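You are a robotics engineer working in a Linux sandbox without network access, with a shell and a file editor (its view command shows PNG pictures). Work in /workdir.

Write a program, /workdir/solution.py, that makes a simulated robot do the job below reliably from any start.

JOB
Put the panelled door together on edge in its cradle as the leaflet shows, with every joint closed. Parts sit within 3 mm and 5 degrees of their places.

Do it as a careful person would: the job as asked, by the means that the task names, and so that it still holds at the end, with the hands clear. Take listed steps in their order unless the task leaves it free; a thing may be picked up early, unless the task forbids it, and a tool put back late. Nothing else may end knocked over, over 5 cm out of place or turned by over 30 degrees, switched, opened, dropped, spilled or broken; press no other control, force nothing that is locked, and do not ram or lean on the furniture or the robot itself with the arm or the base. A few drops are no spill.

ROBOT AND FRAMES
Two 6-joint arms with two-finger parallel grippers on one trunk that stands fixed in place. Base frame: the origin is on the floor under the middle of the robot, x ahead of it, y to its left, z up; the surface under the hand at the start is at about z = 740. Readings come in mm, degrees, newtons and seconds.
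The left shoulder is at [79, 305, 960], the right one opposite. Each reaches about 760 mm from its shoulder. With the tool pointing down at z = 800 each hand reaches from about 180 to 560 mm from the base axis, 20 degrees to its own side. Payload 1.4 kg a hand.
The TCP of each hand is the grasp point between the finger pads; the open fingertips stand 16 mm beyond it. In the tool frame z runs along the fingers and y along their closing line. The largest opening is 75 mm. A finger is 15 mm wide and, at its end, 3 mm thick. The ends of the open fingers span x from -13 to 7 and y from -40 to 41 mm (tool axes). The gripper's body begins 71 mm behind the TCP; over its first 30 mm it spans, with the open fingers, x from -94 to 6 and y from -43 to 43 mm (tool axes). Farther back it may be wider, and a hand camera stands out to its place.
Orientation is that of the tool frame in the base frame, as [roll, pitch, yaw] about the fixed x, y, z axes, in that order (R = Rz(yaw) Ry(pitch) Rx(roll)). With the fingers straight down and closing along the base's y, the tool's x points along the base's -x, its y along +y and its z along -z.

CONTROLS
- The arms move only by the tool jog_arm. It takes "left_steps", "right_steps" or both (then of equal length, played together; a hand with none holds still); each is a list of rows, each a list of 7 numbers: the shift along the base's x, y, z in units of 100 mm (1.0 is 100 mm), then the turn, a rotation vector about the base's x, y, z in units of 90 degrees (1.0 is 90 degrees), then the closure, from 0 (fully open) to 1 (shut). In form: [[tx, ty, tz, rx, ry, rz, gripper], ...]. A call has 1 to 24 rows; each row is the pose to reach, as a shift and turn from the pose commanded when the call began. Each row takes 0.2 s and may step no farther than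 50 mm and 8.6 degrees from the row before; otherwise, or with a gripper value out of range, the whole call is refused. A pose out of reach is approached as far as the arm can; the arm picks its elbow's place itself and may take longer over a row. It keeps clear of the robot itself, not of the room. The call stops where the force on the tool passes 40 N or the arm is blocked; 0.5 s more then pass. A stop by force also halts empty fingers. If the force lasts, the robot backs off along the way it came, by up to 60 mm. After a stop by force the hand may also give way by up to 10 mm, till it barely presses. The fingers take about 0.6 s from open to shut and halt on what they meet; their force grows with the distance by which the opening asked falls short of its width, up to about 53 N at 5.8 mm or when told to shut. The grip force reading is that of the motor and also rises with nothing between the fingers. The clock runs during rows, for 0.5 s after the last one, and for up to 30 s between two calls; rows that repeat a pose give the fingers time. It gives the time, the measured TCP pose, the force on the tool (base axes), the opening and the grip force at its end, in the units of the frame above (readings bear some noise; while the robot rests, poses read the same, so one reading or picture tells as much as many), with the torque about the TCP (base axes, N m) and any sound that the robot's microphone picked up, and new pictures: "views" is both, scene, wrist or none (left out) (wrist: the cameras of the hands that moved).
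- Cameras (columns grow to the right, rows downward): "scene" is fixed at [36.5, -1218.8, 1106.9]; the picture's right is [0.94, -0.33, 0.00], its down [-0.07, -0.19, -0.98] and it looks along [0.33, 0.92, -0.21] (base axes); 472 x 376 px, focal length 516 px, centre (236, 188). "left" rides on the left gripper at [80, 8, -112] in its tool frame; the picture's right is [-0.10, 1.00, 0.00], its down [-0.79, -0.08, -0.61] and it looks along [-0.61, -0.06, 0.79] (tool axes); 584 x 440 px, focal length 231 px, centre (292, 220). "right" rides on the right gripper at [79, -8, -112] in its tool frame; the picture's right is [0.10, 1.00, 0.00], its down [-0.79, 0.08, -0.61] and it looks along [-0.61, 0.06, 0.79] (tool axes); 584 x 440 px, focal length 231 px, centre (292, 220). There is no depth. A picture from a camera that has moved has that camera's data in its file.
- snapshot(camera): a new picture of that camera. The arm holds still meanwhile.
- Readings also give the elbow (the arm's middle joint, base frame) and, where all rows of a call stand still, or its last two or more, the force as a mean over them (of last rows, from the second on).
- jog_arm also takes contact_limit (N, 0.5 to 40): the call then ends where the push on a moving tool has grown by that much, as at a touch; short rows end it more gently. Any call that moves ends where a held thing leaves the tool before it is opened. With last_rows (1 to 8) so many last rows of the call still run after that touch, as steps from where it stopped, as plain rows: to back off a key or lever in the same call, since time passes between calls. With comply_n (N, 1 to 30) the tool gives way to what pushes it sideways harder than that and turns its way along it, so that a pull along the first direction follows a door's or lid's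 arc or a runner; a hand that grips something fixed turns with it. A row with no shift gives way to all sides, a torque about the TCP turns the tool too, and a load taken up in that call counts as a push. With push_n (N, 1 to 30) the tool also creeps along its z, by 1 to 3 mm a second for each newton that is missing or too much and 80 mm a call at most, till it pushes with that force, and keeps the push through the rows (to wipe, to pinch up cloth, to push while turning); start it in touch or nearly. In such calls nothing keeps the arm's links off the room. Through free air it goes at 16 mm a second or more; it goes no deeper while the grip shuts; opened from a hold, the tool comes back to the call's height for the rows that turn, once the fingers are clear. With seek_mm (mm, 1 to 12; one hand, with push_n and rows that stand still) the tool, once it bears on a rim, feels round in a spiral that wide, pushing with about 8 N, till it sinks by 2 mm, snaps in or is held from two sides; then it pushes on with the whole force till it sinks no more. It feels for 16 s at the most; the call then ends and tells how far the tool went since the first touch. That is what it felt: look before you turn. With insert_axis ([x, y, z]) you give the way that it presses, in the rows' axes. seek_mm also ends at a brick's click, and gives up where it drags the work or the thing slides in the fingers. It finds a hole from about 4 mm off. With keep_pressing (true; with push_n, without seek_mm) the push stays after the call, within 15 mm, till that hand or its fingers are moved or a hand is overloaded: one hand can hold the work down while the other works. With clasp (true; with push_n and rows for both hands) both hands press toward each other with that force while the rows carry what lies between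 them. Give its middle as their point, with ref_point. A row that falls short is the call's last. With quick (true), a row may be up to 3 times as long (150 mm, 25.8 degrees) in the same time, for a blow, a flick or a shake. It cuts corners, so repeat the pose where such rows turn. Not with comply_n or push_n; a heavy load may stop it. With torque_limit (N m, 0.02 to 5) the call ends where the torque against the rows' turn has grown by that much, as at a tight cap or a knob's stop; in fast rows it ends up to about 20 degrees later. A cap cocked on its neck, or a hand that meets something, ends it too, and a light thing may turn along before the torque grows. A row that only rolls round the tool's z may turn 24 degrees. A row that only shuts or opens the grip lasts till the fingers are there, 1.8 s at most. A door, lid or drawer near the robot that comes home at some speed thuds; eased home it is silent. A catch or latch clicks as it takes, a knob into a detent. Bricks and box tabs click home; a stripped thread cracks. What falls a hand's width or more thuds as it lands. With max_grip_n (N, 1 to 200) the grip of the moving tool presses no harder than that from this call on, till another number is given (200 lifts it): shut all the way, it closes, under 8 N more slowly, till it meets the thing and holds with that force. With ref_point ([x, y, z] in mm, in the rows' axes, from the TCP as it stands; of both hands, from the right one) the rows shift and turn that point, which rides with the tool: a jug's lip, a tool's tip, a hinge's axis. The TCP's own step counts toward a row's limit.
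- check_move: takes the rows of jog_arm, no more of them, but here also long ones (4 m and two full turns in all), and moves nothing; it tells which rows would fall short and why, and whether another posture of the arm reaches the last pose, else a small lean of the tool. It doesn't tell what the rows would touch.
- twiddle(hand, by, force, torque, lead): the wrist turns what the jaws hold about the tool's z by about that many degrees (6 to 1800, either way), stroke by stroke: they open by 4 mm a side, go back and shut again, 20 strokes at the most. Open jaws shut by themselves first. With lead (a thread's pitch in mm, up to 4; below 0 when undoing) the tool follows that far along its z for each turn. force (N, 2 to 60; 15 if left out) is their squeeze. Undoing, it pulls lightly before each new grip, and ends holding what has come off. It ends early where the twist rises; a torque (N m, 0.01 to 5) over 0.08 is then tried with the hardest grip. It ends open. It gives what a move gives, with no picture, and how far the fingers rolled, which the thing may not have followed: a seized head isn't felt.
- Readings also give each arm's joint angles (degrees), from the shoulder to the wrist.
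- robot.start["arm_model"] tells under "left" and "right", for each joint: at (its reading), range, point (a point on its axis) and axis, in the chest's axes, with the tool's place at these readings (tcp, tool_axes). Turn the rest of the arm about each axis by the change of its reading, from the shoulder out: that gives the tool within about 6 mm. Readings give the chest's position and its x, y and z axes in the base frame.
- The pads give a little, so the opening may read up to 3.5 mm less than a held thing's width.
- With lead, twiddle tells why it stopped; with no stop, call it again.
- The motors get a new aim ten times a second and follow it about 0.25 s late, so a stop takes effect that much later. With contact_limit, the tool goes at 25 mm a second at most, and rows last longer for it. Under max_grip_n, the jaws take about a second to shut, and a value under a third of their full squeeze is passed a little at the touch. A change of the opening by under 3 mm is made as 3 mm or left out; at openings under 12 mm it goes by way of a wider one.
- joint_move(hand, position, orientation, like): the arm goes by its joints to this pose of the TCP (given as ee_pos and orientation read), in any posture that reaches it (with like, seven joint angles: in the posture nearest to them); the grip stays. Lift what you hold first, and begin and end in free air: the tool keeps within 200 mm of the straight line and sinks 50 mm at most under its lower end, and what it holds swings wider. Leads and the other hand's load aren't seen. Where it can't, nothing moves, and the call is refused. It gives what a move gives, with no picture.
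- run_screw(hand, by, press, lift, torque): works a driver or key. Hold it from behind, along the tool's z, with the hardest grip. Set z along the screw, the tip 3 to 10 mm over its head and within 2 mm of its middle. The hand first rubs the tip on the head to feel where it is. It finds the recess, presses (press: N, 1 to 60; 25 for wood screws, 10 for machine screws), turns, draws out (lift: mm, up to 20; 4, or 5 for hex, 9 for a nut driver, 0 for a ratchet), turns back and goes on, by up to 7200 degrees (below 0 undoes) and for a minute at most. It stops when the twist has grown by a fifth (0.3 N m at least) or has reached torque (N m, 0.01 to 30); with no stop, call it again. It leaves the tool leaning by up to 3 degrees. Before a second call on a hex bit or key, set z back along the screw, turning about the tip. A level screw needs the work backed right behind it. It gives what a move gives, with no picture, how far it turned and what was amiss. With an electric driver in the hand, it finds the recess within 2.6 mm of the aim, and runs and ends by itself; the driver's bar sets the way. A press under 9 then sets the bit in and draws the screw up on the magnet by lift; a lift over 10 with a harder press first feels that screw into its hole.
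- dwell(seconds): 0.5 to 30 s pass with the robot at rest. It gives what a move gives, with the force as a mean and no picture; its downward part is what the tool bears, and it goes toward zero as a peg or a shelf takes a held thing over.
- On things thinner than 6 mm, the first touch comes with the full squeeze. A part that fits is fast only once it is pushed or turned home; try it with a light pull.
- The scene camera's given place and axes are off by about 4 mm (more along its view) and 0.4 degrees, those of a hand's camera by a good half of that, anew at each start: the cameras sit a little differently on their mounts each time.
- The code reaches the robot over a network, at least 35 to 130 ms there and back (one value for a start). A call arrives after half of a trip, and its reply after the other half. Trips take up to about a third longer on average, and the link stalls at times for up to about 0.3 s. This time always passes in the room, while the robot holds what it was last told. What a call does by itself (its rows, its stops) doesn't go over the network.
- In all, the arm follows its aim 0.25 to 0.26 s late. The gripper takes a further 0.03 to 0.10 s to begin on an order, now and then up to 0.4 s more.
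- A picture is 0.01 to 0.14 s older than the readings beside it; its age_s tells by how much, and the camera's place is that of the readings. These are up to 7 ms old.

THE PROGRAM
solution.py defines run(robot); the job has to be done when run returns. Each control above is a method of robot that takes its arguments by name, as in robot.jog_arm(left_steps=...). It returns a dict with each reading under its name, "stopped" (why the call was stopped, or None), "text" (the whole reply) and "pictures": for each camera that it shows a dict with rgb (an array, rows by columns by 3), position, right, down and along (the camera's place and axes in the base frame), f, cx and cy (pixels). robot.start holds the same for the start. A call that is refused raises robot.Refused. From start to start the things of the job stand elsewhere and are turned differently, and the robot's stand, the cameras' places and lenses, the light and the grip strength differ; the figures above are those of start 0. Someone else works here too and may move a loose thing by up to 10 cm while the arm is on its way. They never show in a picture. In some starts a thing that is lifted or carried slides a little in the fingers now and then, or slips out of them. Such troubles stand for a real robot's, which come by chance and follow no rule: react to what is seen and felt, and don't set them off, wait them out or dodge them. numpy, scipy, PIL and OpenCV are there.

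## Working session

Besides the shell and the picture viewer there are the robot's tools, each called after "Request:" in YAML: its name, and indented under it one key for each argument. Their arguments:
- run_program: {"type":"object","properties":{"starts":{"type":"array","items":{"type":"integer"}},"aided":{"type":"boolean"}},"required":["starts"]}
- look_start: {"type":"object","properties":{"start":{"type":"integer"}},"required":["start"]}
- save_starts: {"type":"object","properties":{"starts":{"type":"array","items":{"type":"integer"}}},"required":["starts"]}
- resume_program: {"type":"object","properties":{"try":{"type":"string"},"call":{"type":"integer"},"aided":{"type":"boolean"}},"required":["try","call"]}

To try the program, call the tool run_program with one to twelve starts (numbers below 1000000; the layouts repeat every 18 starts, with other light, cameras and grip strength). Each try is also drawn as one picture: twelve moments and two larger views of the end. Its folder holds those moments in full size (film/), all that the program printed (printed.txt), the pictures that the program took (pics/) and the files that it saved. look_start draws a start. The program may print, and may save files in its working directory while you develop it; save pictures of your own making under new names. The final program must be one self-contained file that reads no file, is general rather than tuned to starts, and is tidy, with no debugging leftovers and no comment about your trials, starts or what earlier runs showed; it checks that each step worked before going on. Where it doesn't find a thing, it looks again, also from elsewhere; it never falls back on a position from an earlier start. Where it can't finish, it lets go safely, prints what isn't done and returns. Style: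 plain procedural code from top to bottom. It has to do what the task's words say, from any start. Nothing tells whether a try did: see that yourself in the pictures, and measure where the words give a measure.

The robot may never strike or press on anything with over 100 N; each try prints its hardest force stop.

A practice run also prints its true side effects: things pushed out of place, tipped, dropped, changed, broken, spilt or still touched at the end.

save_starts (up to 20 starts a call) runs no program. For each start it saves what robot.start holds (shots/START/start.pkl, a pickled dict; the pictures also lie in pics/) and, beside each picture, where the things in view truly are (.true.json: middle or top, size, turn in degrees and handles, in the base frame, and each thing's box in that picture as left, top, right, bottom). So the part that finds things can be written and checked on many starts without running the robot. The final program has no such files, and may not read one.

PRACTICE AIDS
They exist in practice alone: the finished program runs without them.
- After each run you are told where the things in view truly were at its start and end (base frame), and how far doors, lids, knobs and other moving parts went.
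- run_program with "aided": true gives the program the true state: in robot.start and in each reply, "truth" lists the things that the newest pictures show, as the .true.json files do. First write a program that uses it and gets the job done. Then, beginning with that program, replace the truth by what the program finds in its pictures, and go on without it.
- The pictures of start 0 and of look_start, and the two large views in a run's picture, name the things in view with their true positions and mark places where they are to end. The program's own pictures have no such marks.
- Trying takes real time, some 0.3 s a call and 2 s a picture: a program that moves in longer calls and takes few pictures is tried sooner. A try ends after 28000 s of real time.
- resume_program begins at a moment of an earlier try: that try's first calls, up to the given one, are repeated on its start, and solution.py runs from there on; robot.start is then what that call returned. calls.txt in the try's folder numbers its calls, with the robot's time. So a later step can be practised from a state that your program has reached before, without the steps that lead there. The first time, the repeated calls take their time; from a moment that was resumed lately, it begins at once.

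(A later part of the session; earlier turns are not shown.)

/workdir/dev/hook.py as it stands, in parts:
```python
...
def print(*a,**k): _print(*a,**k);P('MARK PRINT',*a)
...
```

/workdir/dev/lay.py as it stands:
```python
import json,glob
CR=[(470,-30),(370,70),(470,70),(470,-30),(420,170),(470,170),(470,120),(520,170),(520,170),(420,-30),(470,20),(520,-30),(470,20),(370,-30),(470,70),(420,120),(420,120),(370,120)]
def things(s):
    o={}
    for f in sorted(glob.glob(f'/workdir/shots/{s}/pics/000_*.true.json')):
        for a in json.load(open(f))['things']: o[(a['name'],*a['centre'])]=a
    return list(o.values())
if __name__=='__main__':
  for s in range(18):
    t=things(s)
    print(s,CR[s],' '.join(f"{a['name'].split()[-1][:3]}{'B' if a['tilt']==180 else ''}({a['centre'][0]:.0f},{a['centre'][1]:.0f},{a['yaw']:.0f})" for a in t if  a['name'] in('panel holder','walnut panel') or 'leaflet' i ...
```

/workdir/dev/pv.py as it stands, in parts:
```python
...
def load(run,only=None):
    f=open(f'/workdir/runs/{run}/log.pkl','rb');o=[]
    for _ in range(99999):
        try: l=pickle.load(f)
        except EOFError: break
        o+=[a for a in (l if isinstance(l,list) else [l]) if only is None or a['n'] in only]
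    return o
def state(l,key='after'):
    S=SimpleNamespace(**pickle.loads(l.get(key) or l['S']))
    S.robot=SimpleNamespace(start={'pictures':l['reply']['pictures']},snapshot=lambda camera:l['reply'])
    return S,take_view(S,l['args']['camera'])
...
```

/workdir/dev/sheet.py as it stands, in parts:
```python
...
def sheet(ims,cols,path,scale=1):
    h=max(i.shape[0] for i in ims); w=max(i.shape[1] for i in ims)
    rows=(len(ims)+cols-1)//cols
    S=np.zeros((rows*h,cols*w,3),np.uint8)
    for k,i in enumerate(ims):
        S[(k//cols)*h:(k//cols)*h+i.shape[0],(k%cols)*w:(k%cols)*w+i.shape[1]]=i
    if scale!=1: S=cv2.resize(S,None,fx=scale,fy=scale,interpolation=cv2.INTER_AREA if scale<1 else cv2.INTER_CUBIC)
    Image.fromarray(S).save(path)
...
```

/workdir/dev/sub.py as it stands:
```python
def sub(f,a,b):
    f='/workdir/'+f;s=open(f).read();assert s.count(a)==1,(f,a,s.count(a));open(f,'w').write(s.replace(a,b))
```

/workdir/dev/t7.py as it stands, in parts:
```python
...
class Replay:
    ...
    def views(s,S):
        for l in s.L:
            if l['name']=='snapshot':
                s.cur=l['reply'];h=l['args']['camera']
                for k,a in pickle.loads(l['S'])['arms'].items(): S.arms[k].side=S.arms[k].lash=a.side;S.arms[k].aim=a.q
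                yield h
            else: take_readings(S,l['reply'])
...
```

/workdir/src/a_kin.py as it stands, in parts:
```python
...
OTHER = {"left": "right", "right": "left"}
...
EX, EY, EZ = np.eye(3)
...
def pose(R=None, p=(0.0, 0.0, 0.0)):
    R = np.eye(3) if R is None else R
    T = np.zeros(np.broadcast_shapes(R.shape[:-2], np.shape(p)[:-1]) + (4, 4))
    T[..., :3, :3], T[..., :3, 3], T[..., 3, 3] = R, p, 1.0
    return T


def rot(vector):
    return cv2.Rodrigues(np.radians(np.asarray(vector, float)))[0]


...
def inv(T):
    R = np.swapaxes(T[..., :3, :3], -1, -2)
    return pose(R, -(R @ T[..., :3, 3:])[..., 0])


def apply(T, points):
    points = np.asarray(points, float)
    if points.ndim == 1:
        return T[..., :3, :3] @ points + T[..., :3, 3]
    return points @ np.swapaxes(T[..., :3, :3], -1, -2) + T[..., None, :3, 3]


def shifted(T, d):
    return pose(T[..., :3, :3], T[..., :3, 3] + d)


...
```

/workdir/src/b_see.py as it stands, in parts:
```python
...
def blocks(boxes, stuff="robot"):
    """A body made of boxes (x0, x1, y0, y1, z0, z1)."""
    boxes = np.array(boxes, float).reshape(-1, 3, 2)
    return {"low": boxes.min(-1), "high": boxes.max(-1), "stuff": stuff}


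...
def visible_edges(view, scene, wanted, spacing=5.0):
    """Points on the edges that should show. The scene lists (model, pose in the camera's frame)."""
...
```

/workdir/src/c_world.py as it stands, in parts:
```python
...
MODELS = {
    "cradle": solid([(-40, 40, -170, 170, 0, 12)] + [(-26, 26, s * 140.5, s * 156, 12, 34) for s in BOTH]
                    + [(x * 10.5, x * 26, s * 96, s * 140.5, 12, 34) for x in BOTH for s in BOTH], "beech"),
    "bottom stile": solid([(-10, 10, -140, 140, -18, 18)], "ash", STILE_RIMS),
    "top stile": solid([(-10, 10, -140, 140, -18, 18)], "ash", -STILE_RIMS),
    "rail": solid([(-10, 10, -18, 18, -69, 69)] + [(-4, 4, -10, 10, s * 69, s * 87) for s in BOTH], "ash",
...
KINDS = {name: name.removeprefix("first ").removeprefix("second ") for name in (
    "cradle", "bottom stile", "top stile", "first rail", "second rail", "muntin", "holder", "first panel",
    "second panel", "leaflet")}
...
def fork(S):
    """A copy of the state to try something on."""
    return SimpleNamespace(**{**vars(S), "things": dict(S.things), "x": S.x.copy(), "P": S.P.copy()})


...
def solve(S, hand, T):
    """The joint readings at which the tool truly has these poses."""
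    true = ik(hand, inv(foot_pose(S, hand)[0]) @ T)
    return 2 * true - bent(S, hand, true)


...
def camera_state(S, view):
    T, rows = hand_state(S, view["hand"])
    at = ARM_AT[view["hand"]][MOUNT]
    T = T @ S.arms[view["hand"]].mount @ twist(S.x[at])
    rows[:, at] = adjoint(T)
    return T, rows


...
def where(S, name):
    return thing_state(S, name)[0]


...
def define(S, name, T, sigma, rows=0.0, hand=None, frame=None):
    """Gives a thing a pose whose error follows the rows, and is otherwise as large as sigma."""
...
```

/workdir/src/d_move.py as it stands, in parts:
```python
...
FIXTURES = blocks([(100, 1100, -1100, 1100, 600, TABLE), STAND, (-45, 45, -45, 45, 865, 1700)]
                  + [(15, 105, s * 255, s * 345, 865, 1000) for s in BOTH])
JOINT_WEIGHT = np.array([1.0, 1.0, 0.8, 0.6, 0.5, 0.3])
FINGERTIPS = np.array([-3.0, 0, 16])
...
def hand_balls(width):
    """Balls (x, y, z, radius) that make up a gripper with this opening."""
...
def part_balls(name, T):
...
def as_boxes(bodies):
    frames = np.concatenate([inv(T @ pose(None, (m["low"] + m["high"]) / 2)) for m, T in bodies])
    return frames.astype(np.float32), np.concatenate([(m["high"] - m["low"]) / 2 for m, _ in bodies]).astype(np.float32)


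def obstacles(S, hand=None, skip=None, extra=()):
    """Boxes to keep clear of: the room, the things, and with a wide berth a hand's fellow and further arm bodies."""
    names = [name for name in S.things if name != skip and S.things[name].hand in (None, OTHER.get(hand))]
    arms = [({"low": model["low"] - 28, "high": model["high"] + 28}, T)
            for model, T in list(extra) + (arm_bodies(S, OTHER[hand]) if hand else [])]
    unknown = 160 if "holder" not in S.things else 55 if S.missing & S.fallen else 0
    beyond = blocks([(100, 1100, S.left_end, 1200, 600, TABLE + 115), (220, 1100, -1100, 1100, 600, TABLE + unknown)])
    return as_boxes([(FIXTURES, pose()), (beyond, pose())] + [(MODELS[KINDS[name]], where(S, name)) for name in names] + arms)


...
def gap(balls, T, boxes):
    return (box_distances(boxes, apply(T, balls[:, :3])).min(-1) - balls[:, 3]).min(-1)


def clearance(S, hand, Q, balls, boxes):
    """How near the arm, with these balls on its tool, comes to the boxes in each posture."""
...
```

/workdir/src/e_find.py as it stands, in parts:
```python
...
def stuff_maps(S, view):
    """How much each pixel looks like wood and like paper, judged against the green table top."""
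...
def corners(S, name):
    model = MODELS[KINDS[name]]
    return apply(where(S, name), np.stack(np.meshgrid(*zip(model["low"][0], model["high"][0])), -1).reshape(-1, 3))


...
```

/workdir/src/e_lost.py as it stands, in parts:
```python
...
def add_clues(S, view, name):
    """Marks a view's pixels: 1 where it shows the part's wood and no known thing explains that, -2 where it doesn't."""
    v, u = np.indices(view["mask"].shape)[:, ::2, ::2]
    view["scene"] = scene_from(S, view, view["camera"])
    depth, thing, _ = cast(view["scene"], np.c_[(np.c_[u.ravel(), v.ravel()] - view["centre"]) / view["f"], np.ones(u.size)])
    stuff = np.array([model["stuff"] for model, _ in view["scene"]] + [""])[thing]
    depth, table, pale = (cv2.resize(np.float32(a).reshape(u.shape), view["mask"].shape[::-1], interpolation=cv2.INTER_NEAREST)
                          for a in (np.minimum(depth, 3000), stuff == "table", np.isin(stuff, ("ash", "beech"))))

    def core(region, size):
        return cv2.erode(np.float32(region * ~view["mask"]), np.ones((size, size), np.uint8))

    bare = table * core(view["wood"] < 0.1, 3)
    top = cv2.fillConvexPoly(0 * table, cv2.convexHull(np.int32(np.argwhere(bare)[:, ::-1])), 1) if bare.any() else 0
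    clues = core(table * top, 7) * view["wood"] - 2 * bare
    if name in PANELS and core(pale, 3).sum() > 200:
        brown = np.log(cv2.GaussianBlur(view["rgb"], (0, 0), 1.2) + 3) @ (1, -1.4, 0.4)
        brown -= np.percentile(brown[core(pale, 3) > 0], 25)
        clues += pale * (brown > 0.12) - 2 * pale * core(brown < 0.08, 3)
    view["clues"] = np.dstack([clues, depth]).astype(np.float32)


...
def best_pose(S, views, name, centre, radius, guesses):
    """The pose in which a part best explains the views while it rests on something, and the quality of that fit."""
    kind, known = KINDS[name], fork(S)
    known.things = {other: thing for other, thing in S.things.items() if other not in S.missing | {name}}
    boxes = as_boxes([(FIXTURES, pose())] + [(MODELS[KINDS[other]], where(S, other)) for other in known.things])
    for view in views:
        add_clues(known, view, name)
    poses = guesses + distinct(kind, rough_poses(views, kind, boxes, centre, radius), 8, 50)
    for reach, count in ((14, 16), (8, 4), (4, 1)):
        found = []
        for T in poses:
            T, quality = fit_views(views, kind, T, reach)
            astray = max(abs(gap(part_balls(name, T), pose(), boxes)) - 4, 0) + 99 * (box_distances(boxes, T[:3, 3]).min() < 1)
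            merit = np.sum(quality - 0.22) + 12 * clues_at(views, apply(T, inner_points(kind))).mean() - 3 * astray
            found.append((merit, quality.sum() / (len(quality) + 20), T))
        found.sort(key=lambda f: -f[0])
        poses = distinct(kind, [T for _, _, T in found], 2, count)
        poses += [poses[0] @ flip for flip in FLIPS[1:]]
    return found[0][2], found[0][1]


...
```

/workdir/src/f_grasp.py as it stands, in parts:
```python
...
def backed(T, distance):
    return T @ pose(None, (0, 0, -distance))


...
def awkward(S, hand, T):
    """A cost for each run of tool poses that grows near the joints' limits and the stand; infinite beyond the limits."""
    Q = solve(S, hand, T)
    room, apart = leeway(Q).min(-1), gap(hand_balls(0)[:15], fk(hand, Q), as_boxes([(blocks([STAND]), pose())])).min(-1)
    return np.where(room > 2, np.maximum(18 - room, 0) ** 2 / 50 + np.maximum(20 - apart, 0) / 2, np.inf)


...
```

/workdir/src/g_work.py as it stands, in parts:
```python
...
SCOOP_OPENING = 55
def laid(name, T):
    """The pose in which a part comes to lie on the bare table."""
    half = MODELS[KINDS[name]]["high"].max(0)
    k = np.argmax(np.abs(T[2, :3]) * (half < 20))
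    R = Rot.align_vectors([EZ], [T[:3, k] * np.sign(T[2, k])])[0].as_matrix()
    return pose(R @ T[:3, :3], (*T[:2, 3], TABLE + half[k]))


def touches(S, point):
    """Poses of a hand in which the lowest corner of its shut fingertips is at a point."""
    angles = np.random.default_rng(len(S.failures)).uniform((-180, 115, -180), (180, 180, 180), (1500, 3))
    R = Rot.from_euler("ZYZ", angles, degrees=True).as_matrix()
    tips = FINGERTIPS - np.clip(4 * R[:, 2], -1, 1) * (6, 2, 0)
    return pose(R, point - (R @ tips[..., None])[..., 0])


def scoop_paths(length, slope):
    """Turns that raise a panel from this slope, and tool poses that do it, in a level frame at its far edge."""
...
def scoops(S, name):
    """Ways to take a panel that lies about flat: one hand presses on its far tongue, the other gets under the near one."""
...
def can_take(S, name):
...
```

```bash
cd /workdir; for s in 0 2 4 13; do echo == $s; grep -E 'DROP|tracked|dragged|scooped|TRACE|PRINT|STOP|turn|end|checked [5-7]|Error' runs/042_start$s/out.txt | cut -c1-130 | head -32; done
```

```text
== 0
[246] MARK DROP first panel [ 594. -153. 1026.]
[247] MARK PRINT Trying again: the first panel has slipped out of the right hand.
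[247] TRACE notice_drop:721 < send:740 < set_fingers:837 < move:2448 < travel:785 < bring:1975 < put_in:2184 < run:2285
[272] MARK tracked first panel True [ 554. -104.  749.] [-0.99 -0.12  0.05] truth off 12.2 tilt 91
[272] MARK scooped first panel False None [ 554. -104.  749.]
[288] MARK dragged first panel True [575.  14. 540.]
[300] MARK tracked first panel True [566. -44. 746.] [-1.  0. -0.] truth off 12.6 tilt 90
[300] MARK scooped first panel False None [566. -44. 746.]
[318] MARK dragged first panel True [580.  34. 540.]
[333] MARK tracked first panel True [577.  -4. 745.] [-1. -0.  0.] truth off 13.7 tilt 90
[333] MARK scooped first panel False None [577.  -4. 745.]
[347] MARK dragged first panel True [599.  35. 540.]
[360] MARK tracked first panel True [590.  15. 746.] [ 1. -0. -0.] truth off 13.5 tilt 90
[390] MARK scooped first panel True left [585.   2. 814.]
[391] MARK DROP first panel [631.  45. 973.]
[392] MARK PRINT Trying again: the first panel has slipped out of the left hand.
[392] TRACE notice_drop:721 < send:740 < set_fingers:837 < move:2448 < travel:785 < hand_over:1903 < run:2283
[415] MARK tracked first panel True [655.  78. 745.] [-1. -0.  0.] truth off 14.0 tilt 90
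[447] MARK scooped first panel True left [652.  64. 816.]
[529] MARK checked 5 -0.2/-0.2 t=1036.4 cpu=138 real=664 checks=346
[552] MARK DROP second panel [ 489.  -99. 1028.]
[553] MARK PRINT Trying again: the second panel has slipped out of the right hand.
[553] TRACE notice_drop:721 < send:740 < set_fingers:837 < move:2448 < travel:785 < bring:1975 < put_in:2184 < run:2285
[578] MARK tracked second panel True [ 590. -100.  745.] [ 1. -0. -0.] truth off 12.2 tilt 90
[578] MARK scooped second panel False None [ 590. -100.  745.]
[578] MARK dragged second panel False [ 590. -100.  745.]
[578] MARK PRINT Trying again: no hand can bring the second panel to its place.
[578] TRACE turn_round:1675 < fetch:1885 < run:2281
[588] MARK scooped second panel False None [591. -99. 744.]
[588] MARK dragged second panel False [591. -99. 744.]
[588] MARK PRINT Trying again: no hand can bring the second panel to its place.
[588] TRACE turn_round:1675 < fetch:1885 < run:2281
== 2
[283] MARK DROP first panel [ 586. -149. 1004.]
[284] MARK PRINT Trying again: the first panel has slipped out of the right hand.
[284] TRACE notice_drop:721 < send:740 < set_fingers:837 < move:2448 < travel:785 < bring:1975 < put_in:2184 < run:2285
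[309] MARK tracked first panel True [ 492. -211.  759.] [ 0.97 -0.03  0.22] truth off 16.7 tilt 103
[311] MARK scooped first panel False None [ 493. -211.  755.]
[324] MARK dragged first panel True [ 458. -182.  540.]
[339] MARK tracked first panel True [ 466. -197.  745.] [-1.    0.02  0.01] truth off 16.0 tilt 90
[339] MARK scooped first panel False None [ 466. -197.  745.]
[351] MARK dragged first panel True [ 424. -212.  540.]
[364] MARK tracked first panel True [ 427. -210.  747.] [ 1.   -0.03  0.  ] truth off 14.6 tilt 90
[397] MARK scooped first panel True right [ 433. -195.  819.]
[398] MARK DROP first panel [ 490. -153.  877.]
[399] MARK PRINT Trying again: the first panel has slipped out of the right hand.
[399] TRACE notice_drop:721 < send:740 < set_fingers:837 < move:2448 < travel:785 < hand_over:1903 < run:2283
[423] MARK tracked first panel True [ 466. -196.  744.] [ 1.   -0.02  0.01] truth off 15.7 tilt 90
[423] MARK scooped first panel False None [ 466. -196.  744.]
[435] MARK dragged first panel True [ 443. -157.  540.]
[450] MARK tracked first panel True [ 447. -156.  745.] [ 1.   -0.03 -0.01] truth off 14.2 tilt 90
[450] MARK scooped first panel False None [ 447. -156.  745.]
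[461] MARK dragged first panel True [ 405. -141.  540.]
[476] MARK tracked first panel True [ 410. -143.  745.] [-1.    0.03 -0.  ] truth off 13.7 tilt 90
[506] MARK scooped first panel True right [ 417. -137.  811.]
[612] MARK checked 5 -0.5/-0.3 t=1231.7 cpu=177 real=786 checks=407
[644] MARK DROP second panel [ 546.  -38. 1020.]
[645] MARK PRINT Trying again: the second panel has slipped out of the right hand.
[645] TRACE notice_drop:721 < send:740 < set_fingers:837 < move:2448 < travel:785 < bring:1975 < put_in:2184 < run:2285
[669] MARK tracked second panel True [ 548. -119.  762.] [ 0.97 -0.02 -0.25] truth off 17.1 tilt 76
[685] MARK DROP second panel [ 542. -116.  789.]
[796] MARK checked 6 -0.1/-0.1 t=1584.6 cpu=240 real=1014 checks=539
[837] MARK checked 7 0.2/0.3 t=1655.0 cpu=247 real=1070 checks=563
[840] MARK PRINT The door is together.
[840] MARK end t=1667.2 cpu=247 real=1073 checks=566
== 4
[286] MARK DROP first panel [486. -87. 950.]
[287] MARK PRINT Trying again: the first panel has slipped out of the right hand.
[287] TRACE notice_drop:721 < send:740 < set_fingers:837 < move:2448 < travel:785 < hand_over:1903 < run:2283
[327] MARK tracked first panel True [670. 165. 748.] [-1.   -0.02  0.  ] truth off 304.3 tilt 26
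[327] MARK scooped first panel False None [670. 165. 748.]
[327] MARK dragged first panel False [670. 165. 748.]
[327] MARK PRINT Trying again: no hand can bring the first panel to its place.
[327] TRACE turn_round:1675 < fetch:1885 < run:2281
[337] MARK scooped first panel False None [670. 165. 748.]
[337] MARK dragged first panel False [670. 165. 748.]
[337] MARK PRINT Trying again: no hand can bring the first panel to its place.
[337] TRACE turn_round:1675 < fetch:1885 < run:2281
[345] MARK scooped first panel False None [670. 165. 748.]
[345] MARK dragged first panel False [670. 165. 748.]
[345] MARK PRINT Trying again: no hand can bring the first panel to its place.
[345] TRACE turn_round:1675 < fetch:1885 < run:2281
[353] MARK scooped first panel False None [670. 165. 748.]
[353] MARK dragged first panel False [670. 165. 748.]
[353] MARK PRINT Trying again: no hand can bring the first panel to its place.
[353] TRACE turn_round:1675 < fetch:1885 < run:2281
[361] MARK scooped first panel False None [670. 165. 748.]
[361] MARK dragged first panel False [670. 165. 748.]
[361] MARK PRINT Trying again: no hand can bring the first panel to its place.
[361] TRACE turn_round:1675 < fetch:1885 < run:2281
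[369] MARK scooped first panel False None [670. 165. 748.]
[369] MARK dragged first panel False [670. 165. 748.]
[369] MARK PRINT Trying again: no hand can bring the first panel to its place.
[369] TRACE turn_round:1675 < fetch:1885 < run:2281
[377] MARK scooped first panel False None [670. 165. 748.]
[377] MARK dragged first panel False [670. 165. 748.]
[377] MARK PRINT Trying again: no hand can bring the first panel to its place.
[377] TRACE turn_round:1675 < fetch:1885 < run:2281
== 13
[246] MARK PRINT Trying again: there is no free way for the right hand.
[246] TRACE travel:782 < hand_over:1903 < run:2283
[253] MARK PRINT Trying again: there is no free way for the right hand.
[253] TRACE travel:782 < hand_over:1903 < run:2283
[261] MARK DROP first panel [ 411. -146.  907.]
[262] MARK PRINT Trying again: the first panel has slipped out of the right hand.
[262] TRACE notice_drop:721 < send:740 < set_fingers:837 < move:2448 < travel:785 < hand_over:1903 < run:2283
[286] MARK tracked first panel True [ 365. -209.  809.] [ 0.34 -0.    0.94] truth off 13.1 tilt 20
[297] MARK DROP first panel [ 392. -175. 1020.]
[298] MARK PRINT Trying again: the first panel has slipped out of the right hand.
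[298] TRACE notice_drop:721 < send:740 < set_fingers:837 < move:2448 < travel:785 < bring:1975 < put_in:2184 < run:2285
[326] MARK tracked first panel True [ 667. -147.  747.] [-1.   -0.01  0.01] truth off 259.5 tilt 0
[326] MARK scooped first panel False None [ 667. -147.  747.]
[326] MARK dragged first panel False [ 667. -147.  747.]
[326] MARK PRINT Trying again: no hand can bring the first panel to its place.
[326] TRACE turn_round:1675 < fetch:1885 < run:2281
[336] MARK scooped first panel False None [ 668. -147.  747.]
[336] MARK dragged first panel False [ 668. -147.  747.]
[336] MARK PRINT Trying again: no hand can bring the first panel to its place.
[336] TRACE turn_round:1675 < fetch:1885 < run:2281
[344] MARK scooped first panel False None [ 668. -147.  747.]
[344] MARK dragged first panel False [ 668. -147.  747.]
[344] MARK PRINT Trying again: no hand can bring the first panel to its place.
[344] TRACE turn_round:1675 < fetch:1885 < run:2281
[352] MARK scooped first panel False None [ 668. -147.  747.]
[352] MARK dragged first panel False [ 668. -147.  747.]
[352] MARK PRINT Trying again: no hand can bring the first panel to its place.
[352] TRACE turn_round:1675 < fetch:1885 < run:2281
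[360] MARK PRINT Not in place: first panel, second panel, top stile.
[360] MARK end t=832.7 cpu=190 real=612 checks=217
```

```bash
cd /workdir; python3 dev/pv.py 042_start4 $(grep -E '\] look' runs/042_start4/out.txt | cut -d' ' -f1 | tr -d '[]' | awk '$1>296 && $1<328' | sed -n '1p;3p;5p' | tr '\n' ',' | sed 's/,$//') 3 0.9; cp dev/s.png dev/s1.png; python3 dev/pv.py 042_start13 $(grep -E '\] look' runs/042_start13/out.txt | cut -d' ' -f1 | tr -d '[]' | awk '$1>306 && $1<328' | sed -n '1p;3p;6p' | tr '\n' ',' | sed 's/,$//') 3 0.9; python3 -c "
import cv2,numpy as np
cv2.imwrite('dev/s.png',np.vstack([cv2.imread('dev/s1.png'),cv2.imread('dev/s.png')]))"; grep -E 'best' runs/042_start4/out.txt | cut -c1-100 | head; grep -E 'best' runs/042_start13/out.txt | cut -c1-100 | head; cat dev/t59.py
```

```text
[305] best first panel 4 [632. 170. 753.] [ 0.99 -0.    0.16] q0.20
[309] best first panel 6 [635. 194. 747.] [ 1.   -0.09 -0.04] q0.28
[313] best first panel 8 [634. 196. 748.] [-1.    0.   -0.08] q0.26
[323] best first panel 4 [669. 166. 746.] [-1. -0.  0.] q0.36
[327] best first panel 6 [670. 165. 748.] [-1.   -0.02  0.  ] q0.36
[280] best first panel 4 [ 365. -210.  808.] [-0.34 -0.   -0.94] q0.39
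[286] best first panel 6 [ 365. -209.  809.] [ 0.34 -0.    0.94] q0.50
[316] best first panel 4 [ 634. -199.  793.] [-0.18 -0.98 -0.02] q0.25
[322] best first panel 6 [ 663. -147.  753.] [-0.99 -0.11 -0.  ] q0.48
[326] best first panel 8 [ 667. -147.  747.] [-1.   -0.01  0.01] q0.37
exec(open('/workdir/dev/pv.py').read().split("if __name__")[0])
run,name=sys.argv[1],sys.argv[2];calls=list(map(int,sys.argv[3].split(',')))
L=load(run,calls);views=[]
for l in L:
    S,v=state(l);v['camera']=camera_state(S,v)[0];v.update(stuff_maps(S,v));views.append(v)
centre=where(S,name)[:3,3];print('centre',centre,S.missing)
S.things={n:t for n,t in S.things.items() if n not in S.missing|{name}}
t=time.time()
for v in views: add_clues(S,v)
print('clues',time.time()-t)
kind=KINDS[name]
T,inner=rough_poses(S,views,name,centre,260);print('rough',time.time()-t)
H=distinct(kind,T,8,40);print('distinct',time.time()-t)
for reach,keep in ((14,40),(8,14),(4,8)):
    R=[]
    for T in H[:keep]:
        T,q=fit_views(views,kind,T,reach);c=clues_at(views,apply(T,inner)).mean()
        g=gap(part_balls(name,T),pose(),obstacles(S))
        R.append(((q-.25).sum(),len(q),q.mean(),c,g,T))
    R.sort(key=lambda r:-r[0]);H=[r[-1] for r in R]
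    print(reach,time.time()-t)
    for r in R[:6]: print('  %.1f n%d q%.2f clue %.2f gap %.1f'%r[:5],r[5][:3,3].round(0),r[5][2,:3].round(2))
ims=[]
for v in views:
    im=(255*(v['rgb']/255)**.8).astype('u1').copy();c=v['clues'][...,0]
    im2=im.copy();im2[c>.5]=im2[c>.5]//2+np.array([127,0,0],'u1');im2[c<-.5]=im2[c<-.5]//2
    ed=visible_edges(v,[(MODELS[kind],inv(v['camera'])@H[0])]+v['scene'],[0],3)
    for uv in ed['uv']: cv2.circle(im,tuple(np.round(uv*16).astype(int)),10,(0,255,255),-1,cv2.LINE_AA,4)
    ims+=[np.ascontiguousarray(im[::-1,::-1][90:]),np.ascontiguousarray(im2[::-1,::-1][90:])]
sheet(ims[0::2]+ims[1::2],len(views),'/workdir/dev/s.png')
```

View /workdir/dev/s.png

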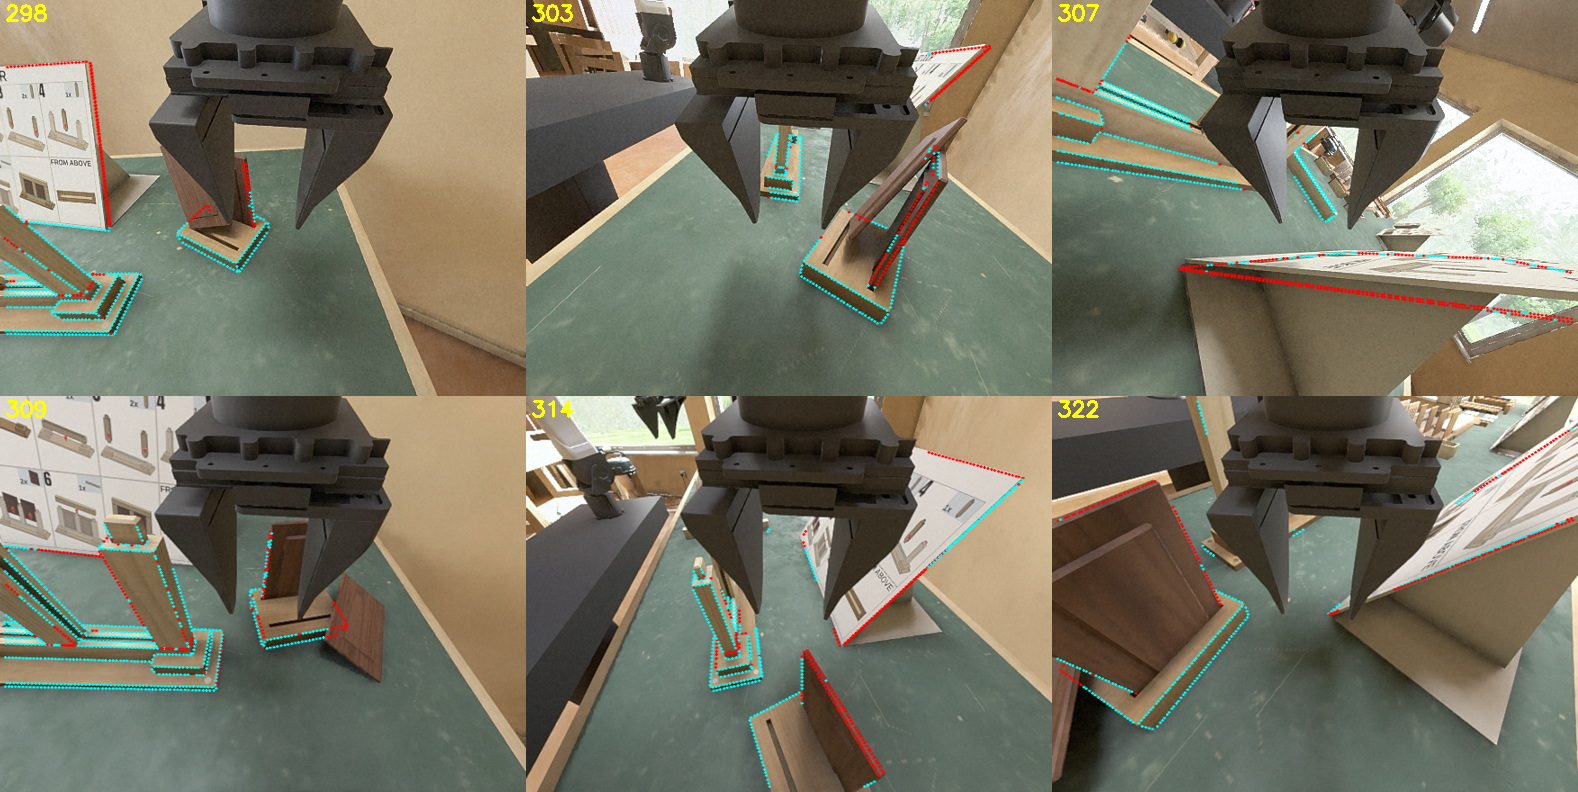

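```bash
cd /workdir; python3 - <<'E'
exec(open('dev/sub.py').read())
sub('src/d_move.py','''def obstacles(S, hand=None''','''def bulk(S, names):
    """The bodies of the room and of these things."""
    return ([(FIXTURES, pose())] + [(MODELS[KINDS[name]], where(S, name)) for name in names]
            + [(LEAFLET_PROP, where(S, name)) for name in names if name == "leaflet"])


def obstacles(S, hand=None''')
sub('src/d_move.py','as_boxes([(FIXTURES, pose()), (beyond, pose())] + [(MODELS[KINDS[name]], where(S, name)) for name in names] + arms)','as_boxes(bulk(S, names) + [(beyond, pose())] + arms)')
sub('src/d_move.py','JOINT_WEIGHT =','LEAFLET_PROP = blocks([(1, 140, -210, 210, 0, 200)])\nJOINT_WEIGHT =')
sub('src/e_lost.py','as_boxes([(FIXTURES, pose())] + [(MODELS[KINDS[other]], where(S, other)) for other in known.things])','as_boxes(bulk(S, known.things))')
sub('src/e_lost.py','''clues += pale * (brown > 0.12) - 2 * pale * core(brown < 0.08, 3)''','''clues = np.minimum(clues + pale, brown > 0.12) - 2 * np.maximum(pale, table - bare) * core(brown < 0.08, 3)''')
E
cat > dev/t64.py <<'E'
exec(open('/workdir/dev/pv.py').read().split("if __name__")[0])
run,name=sys.argv[1],sys.argv[2];calls=list(map(int,sys.argv[3].split(',')));radius=int(sys.argv[4])
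L=load(run,calls);views=[]
for l in L:
    S,v=state(l);v['camera']=camera_state(S,v)[0];v.update(stuff_maps(S,v));views.append(v)
centre=np.r_[where(S,name)[:2,3],750];print('centre',centre,S.missing);t=time.time()
T,q=best_pose(S,views,name,centre,radius,[]);print(T[:3,3],T[2,:3],q,time.time()-t)
ims=[]
for v in views:
    im=(255*(v['rgb']/255)**.8).astype('u1').copy();c=v['clues'][...,0]
    im2=im.copy();im2[c>.5]=im2[c>.5]//2+np.array([127,0,0],'u1');im2[c<-.5]=im2[c<-.5]//2
    ed=visible_edges(v,[(MODELS[KINDS[name]],inv(v['camera'])@T)]+v['scene'],[0],3)
    for uv in ed['uv']: cv2.circle(im2,tuple(np.round(uv*16).astype(int)),10,(0,255,255),-1,cv2.LINE_AA,4)
    ims+=[np.ascontiguousarray(cv2.resize(im2[::-1,::-1][90:],None,fx=.7,fy=.7,interpolation=cv2.INTER_AREA))]
sheet(ims,len(views),'/workdir/dev/s.png')
E
cat dev/base.py | head -12
L4=$(grep -E '\] look' runs/042_start4/out.txt | cut -d' ' -f1 | tr -d '[]' | awk '$1>296 && $1<306' | tr '\n' ',' | sed 's/,$//'); L13=$(grep -E '\] look' runs/042_start13/out.txt | cut -d' ' -f1 | tr -d '[]' | awk '$1>306 && $1<317' | tr '\n' ',' | sed 's/,$//'); echo $L4 $L13
python3 dev/t64.py 042_start4 'first panel' $L4 230; cp dev/s.png dev/s1.png;  python3 dev/t64.py 042_start13 'first panel' $L13 230; python3 -c "
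import cv2,numpy as np
cv2.imwrite('dev/s.png',np.vstack([cv2.imread('dev/s1.png'),cv2.imread('dev/s.png')]))"
cat > dev/t65.py <<'E'
exec(open('/workdir/dev/base.py').read())
S=SimpleNamespace(**pickle.load(open(f'/workdir/runs/{sys.argv[1]}/state_{sys.argv[2]}.pkl','rb')));name=sys.argv[3]
print({n:where(S,n)[:3,3].round(0) for n in S.things},S.front,S.left_end,len(S.failures))
print(corners(S,name)[:4].round(0),corners(S,'leaflet')[::2].round(0))
t=time.time();print(len(scoops(S,name)),time.time()-t)
T=where(S,name);boxes=obstacles(S,skip=name)
for way in [length * rot(angle * EZ) @ EX for length in (45, 80, 120, 170, 230) for angle in range(0, 360, 20)]:
    path, trial = np.linspace(0, way, 9), fork(S)
    room = gap(part_balls(name, T), pose(None, path + 4 * EZ), boxes)
    define(trial, name, laid(name, shifted(T, way)), 0.1)
    if room.min() < min(room[0] - 1, 2): continue
    print(way[:2].round(0),'gap %.0f'%gap(part_balls(name, where(trial, name)), pose(None, 8 * EZ), boxes),can_take(trial,name),end='; ')
E
python3 dev/t65.py 042_start0 578 'second panel'
```

```text
import pickle,json,sys,time,glob,os
sys.path.insert(0,'/workdir/dev');from sheet import sheet
from lay import CR,things
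for _f in sorted(glob.glob('/workdir/src/*.py')): exec(compile(open(_f).read(),_f,'exec'))
np.set_printoptions(precision=2,suppress=True,linewidth=200)
def truth_world(s,ts=None):
    W={'cradle':pose(None,(*CR[s%18],740))};n={'rail':0,'panel':0};A=rot(-90*EZ)
    for t in ts or things(s%18):
        R=rot(t['yaw']*EZ);c=t['centre']
        if t['name']=='ash stile': W['top stile' if t['tilt']>90 else 'bottom stile']=pose(R@A,c)
        if t['name']=='ash muntin': W['muntin']=pose(R@rot(90*EX)@A,c)
        if t['name']=='ash rail':
298,300,303,305 309,311,314,316
centre [484.42 -86.05 750.  ] {'first panel'}
[559.57 -75.26 846.94] [-0.34 -0.41  0.85] 0.6120269470576142 3.665081739425659
centre [ 387.8  -174.15  750.  ] {'first panel'}
[ 395.38 -448.51  760.37] [1.   0.02 0.04] 0.1733980241177646 3.277744770050049
{'cradle': array([461., -22., 740.]), 'bottom stile': array([461., -22., 770.]), 'top stile': array([479., 348., 758.]), 'holder': array([ 561., -339.,  740.]), 'first panel': array([460.,  38., 856.]), 'second panel': array([ 590., -100.,  745.]), 'leaflet': array([714., -39., 740.]), 'first rail': array([459., 100., 857.]), 'muntin': array([461., -22., 857.]), 'second rail': array([ 463., -144.,  857.])} 257.30656674548646 501.1120204060419 10
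[[ 583.  -11.  742.]
 [ 675. -126.  742.]
 [ 583.  -11.  748.]
 [ 675. -126.  748.]] [[ 722. -249.  740.]
 [ 722. -249.  740.]
 [ 707.  170.  740.]
 [ 708.  170.  740.]]
0 0.19348740577697754
[42. 15.] gap 5 False; [34. 29.] gap 8 False; [23. 39.] gap 8 False; [ 8. 44.] gap 8 False; [  8. -44.] gap 8 False; [ 23. -39.] gap 8 False; [ 34. -29.] gap 8 False; [ 42. -15.] gap 5 False; [40. 69.] gap 5 False; [14. 79.] gap 8 False; [ 14. -79.] gap 8 False; [ 40. -69.] gap 8 False; [ 21. 118.] gap 8 False; [ 30. 167.] gap 8 False; 
```

View /workdir/dev/s.png

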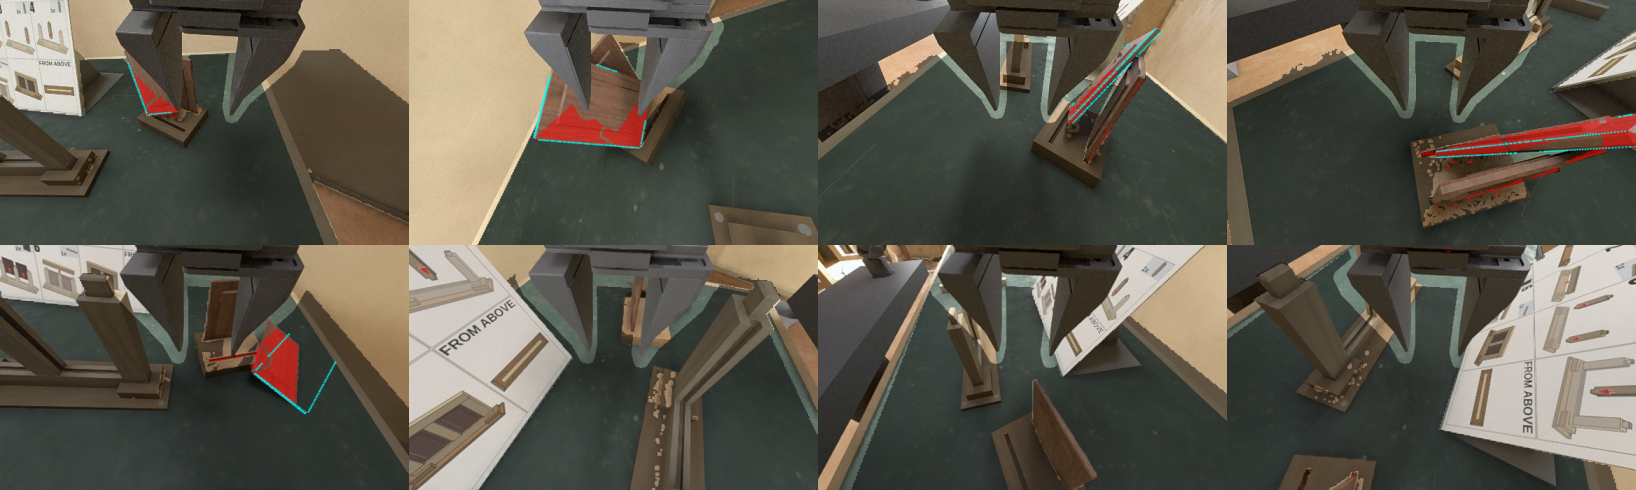

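```bash
cd /workdir; cat > dev/t66.py <<'E'
exec(open('/workdir/dev/base.py').read())
S=SimpleNamespace(**pickle.load(open(f'/workdir/runs/{sys.argv[1]}/state_{sys.argv[2]}.pkl','rb')));name=sys.argv[3]
T, boxes, found = where(S, name), obstacles(S, skip=name), []
wide, shut, normal = hand_balls(SCOOP_OPENING), hand_balls(0), T[:3, 0] * np.sign(T[2, 0])
for edge in (50 * EY, -50 * EY, 75 * EZ, -75 * EZ):
    length, way = 2 * np.abs(edge).sum(), T[:3, :3] @ np.sign(edge)
    along, slope = np.cross(normal, way), -np.degrees(np.arcsin(way[2]))
    F = pose(rot(-slope * along) @ np.array([way, along, normal]).T, apply(T, edge) - 3 * normal)
    turns, paths = (F @ poses for poses in scoop_paths(length, slope))
    raised, presses = turns @ inv(F) @ T, touches(S, apply(T, edge) + 3 * normal - 6 * way)
    presses = presses[presses[:, :3, 2] @ way < -0.2]
    presses = np.stack([presses, backed(presses, 45)], 1)
    for hand, helper in OTHER.items():
        cost = awkward(S, hand, paths);hc=awkward(S, helper, presses)
        C=np.array([clearance(S, hand, solve(S, hand, paths[k]), wide, boxes) for k in np.flatnonzero(np.isfinite(cost))]).reshape(-1,5)
        H=np.array([clearance(S, helper, solve(S, helper, presses[k]), shut, boxes).min() for k in np.flatnonzero(np.isfinite(hc))])
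        print(way.round(1),length,hand,'reach',len(C),'clear',np.all(C>(10,0,0,5,5),1).sum(),C[(C-(10,0,0,5,5)).min(1).argmax()].round(0) if len(C) else '','| helper reach',len(H),'clear',(H>1).sum())
E
python3 dev/t66.py 042_start0 578 'second panel'; ls runs/042_start2/state_* | tr '\n' ' ' | sed 's/runs.042_start2.state_//g'; python3 dev/t66.py 042_start2 339 'first panel';python3 dev/t66.py 042_start2 450 'first panel'
```

```text
[-0.8 -0.6 -0. ] 100.0 left reach 0 clear 0  | helper reach 268 clear 54
[-0.8 -0.6 -0. ] 100.0 right reach 0 clear 0  | helper reach 48 clear 0
[0.8 0.6 0. ] 100.0 left reach 0 clear 0  | helper reach 0 clear 0
[0.8 0.6 0. ] 100.0 right reach 35 clear 0 [20. -6. -6. -1. -1.] | helper reach 10 clear 0
[ 0.6 -0.8 -0. ] 150.0 left reach 25 clear 0 [-14. -16. -28. -20. -17.] | helper reach 24 clear 13
[ 0.6 -0.8 -0. ] 150.0 right reach 7 clear 0 [-34. -43. -45. -21. -15.] | helper reach 0 clear 0
[-0.6  0.8  0. ] 150.0 left reach 0 clear 0  | helper reach 136 clear 0
[-0.6  0.8  0. ] 150.0 right reach 0 clear 0  | helper reach 200 clear 2
113.pkl 116.pkl 128.pkl 150.pkl 153.pkl 163.pkl 178.pkl 200.pkl 203.pkl 213.pkl 229.pkl 259.pkl 262.pkl 27.pkl 282.pkl 311.pkl 339.pkl 364.pkl 37.pkl 397.pkl 423.pkl 450.pkl 476.pkl 506.pkl 526.pkl 612.pkl 614.pkl 624.pkl 643.pkl 669.pkl 684.pkl 706.pkl 796.pkl 799.pkl 809.pkl 837.pkl 840.pkl [-0.3 -1.   0. ] 100.0 left reach 6 clear 0 [-22. -30. -13.  23.  41.] | helper reach 233 clear 155
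[-0.3 -1.   0. ] 100.0 right reach 3 clear 0 [-20. -34. -14.  30.  41.] | helper reach 0 clear 0
[ 0.3  1.  -0. ] 100.0 left reach 0 clear 0  | helper reach 79 clear 5
[ 0.3  1.  -0. ] 100.0 right reach 16 clear 10 [41.  4.  4. 13. 47.] | helper reach 69 clear 4
[-1.   0.3  0. ] 150.0 left reach 0 clear 0  | helper reach 250 clear 171
[-1.   0.3  0. ] 150.0 right reach 0 clear 0  | helper reach 145 clear 109
[ 1.  -0.3 -0. ] 150.0 left reach 12 clear 8 [40.  3.  3. 46. 44.] | helper reach 7 clear 0
[ 1.  -0.3 -0. ] 150.0 right reach 23 clear 17 [42.  5.  5. 36. 40.] | helper reach 0 clear 0
[ 0.2  1.  -0. ] 100.0 left reach 0 clear 0  | helper reach 82 clear 1
[ 0.2  1.  -0. ] 100.0 right reach 16 clear 12 [41.  4.  4. 46. 46.] | helper reach 151 clear 21
[-0.2 -1.   0. ] 100.0 left reach 8 clear 0 [-22. -32. -21. -15. -15.] | helper reach 249 clear 186
[-0.2 -1.   0. ] 100.0 right reach 3 clear 0 [-25. -25. -29. -27.  13.] | helper reach 2 clear 1
[-1.   0.2 -0. ] 150.0 left reach 0 clear 0  | helper reach 270 clear 203
[-1.   0.2 -0. ] 150.0 right reach 0 clear 0  | helper reach 219 clear 165
[ 1.  -0.2  0. ] 150.0 left reach 16 clear 12 [40.  5.  5. 40. 39.] | helper reach 19 clear 0
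[ 1.  -0.2  0. ] 150.0 right reach 22 clear 13 [42.  5.  5. 29. 30.] | helper reach 0 clear 0
```

```bash
cd /workdir; ls; wc -l src/*.py; ls dev | head -100; ls runs | tail -20
```

```text
__pycache__
dev
old
pics
runs
shots
solution.py
src
start0
   152 src/a_kin.py
   184 src/b_see.py
   227 src/c_world.py
   281 src/d_move.py
   392 src/e_find.py
   147 src/e_lost.py
   226 src/f_grasp.py
   696 src/g_work.py
  2305 total
a0.txt
a1.txt
base.py
build.py
c.py
cal1.py
cal2.py
cal3.py
cal4.py
cam
cand_0.pkl
cand_1.pkl
drop.py
ent.sh
ex10.py
ex11.py
ex12.py
ex13.py
ex14.py
ex15.py
ex16.py
ex17.py
ex18.py
ex19.py
ex2.py
ex20.py
ex3.py
ex4.py
ex5.py
ex6.py
ex7.py
ex8.py
ex9.py
hook.py
kin0.py
kp.py
last.py
lay.py
mk_survey.py
mock.py
mock0.py
mock2.py
models0.py
o.sh
ortho.py
ov.py
ov0.png
ov1.png
ov2.png
ov3.png
ov4.png
ov5.png
pv.py
reach.py
rp.py
s.png
s1.png
scoop0.py
sheet.py
stand.py
stats.py
sub.py
sv
sv.py
t1.py
t10.py
t11.py
t12.py
t13.py
t14.py
t15.py
t16.py
t17.py
t18.py
t19.py
t2.py
t20.py
t21.py
t22.py
t23.py
t24.py
t25.py
t26.py
t27.py
t28.py
t29.py
t3.py
t30.py
t31.py
t32.py
t33.py
t34.py
t35.py
t36.py
t37.py
t38.py
t39.py
t4.py
t40.py
t41.py
039_start2
039_start4
040_start120
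040_start121
040_start122
040_start123
040_start124
040_start125
040_start126
040_start127
040_start128
040_start129
040_start130
040_start131
041_start0
041_start4
042_start0
042_start13
042_start2
042_start4
```

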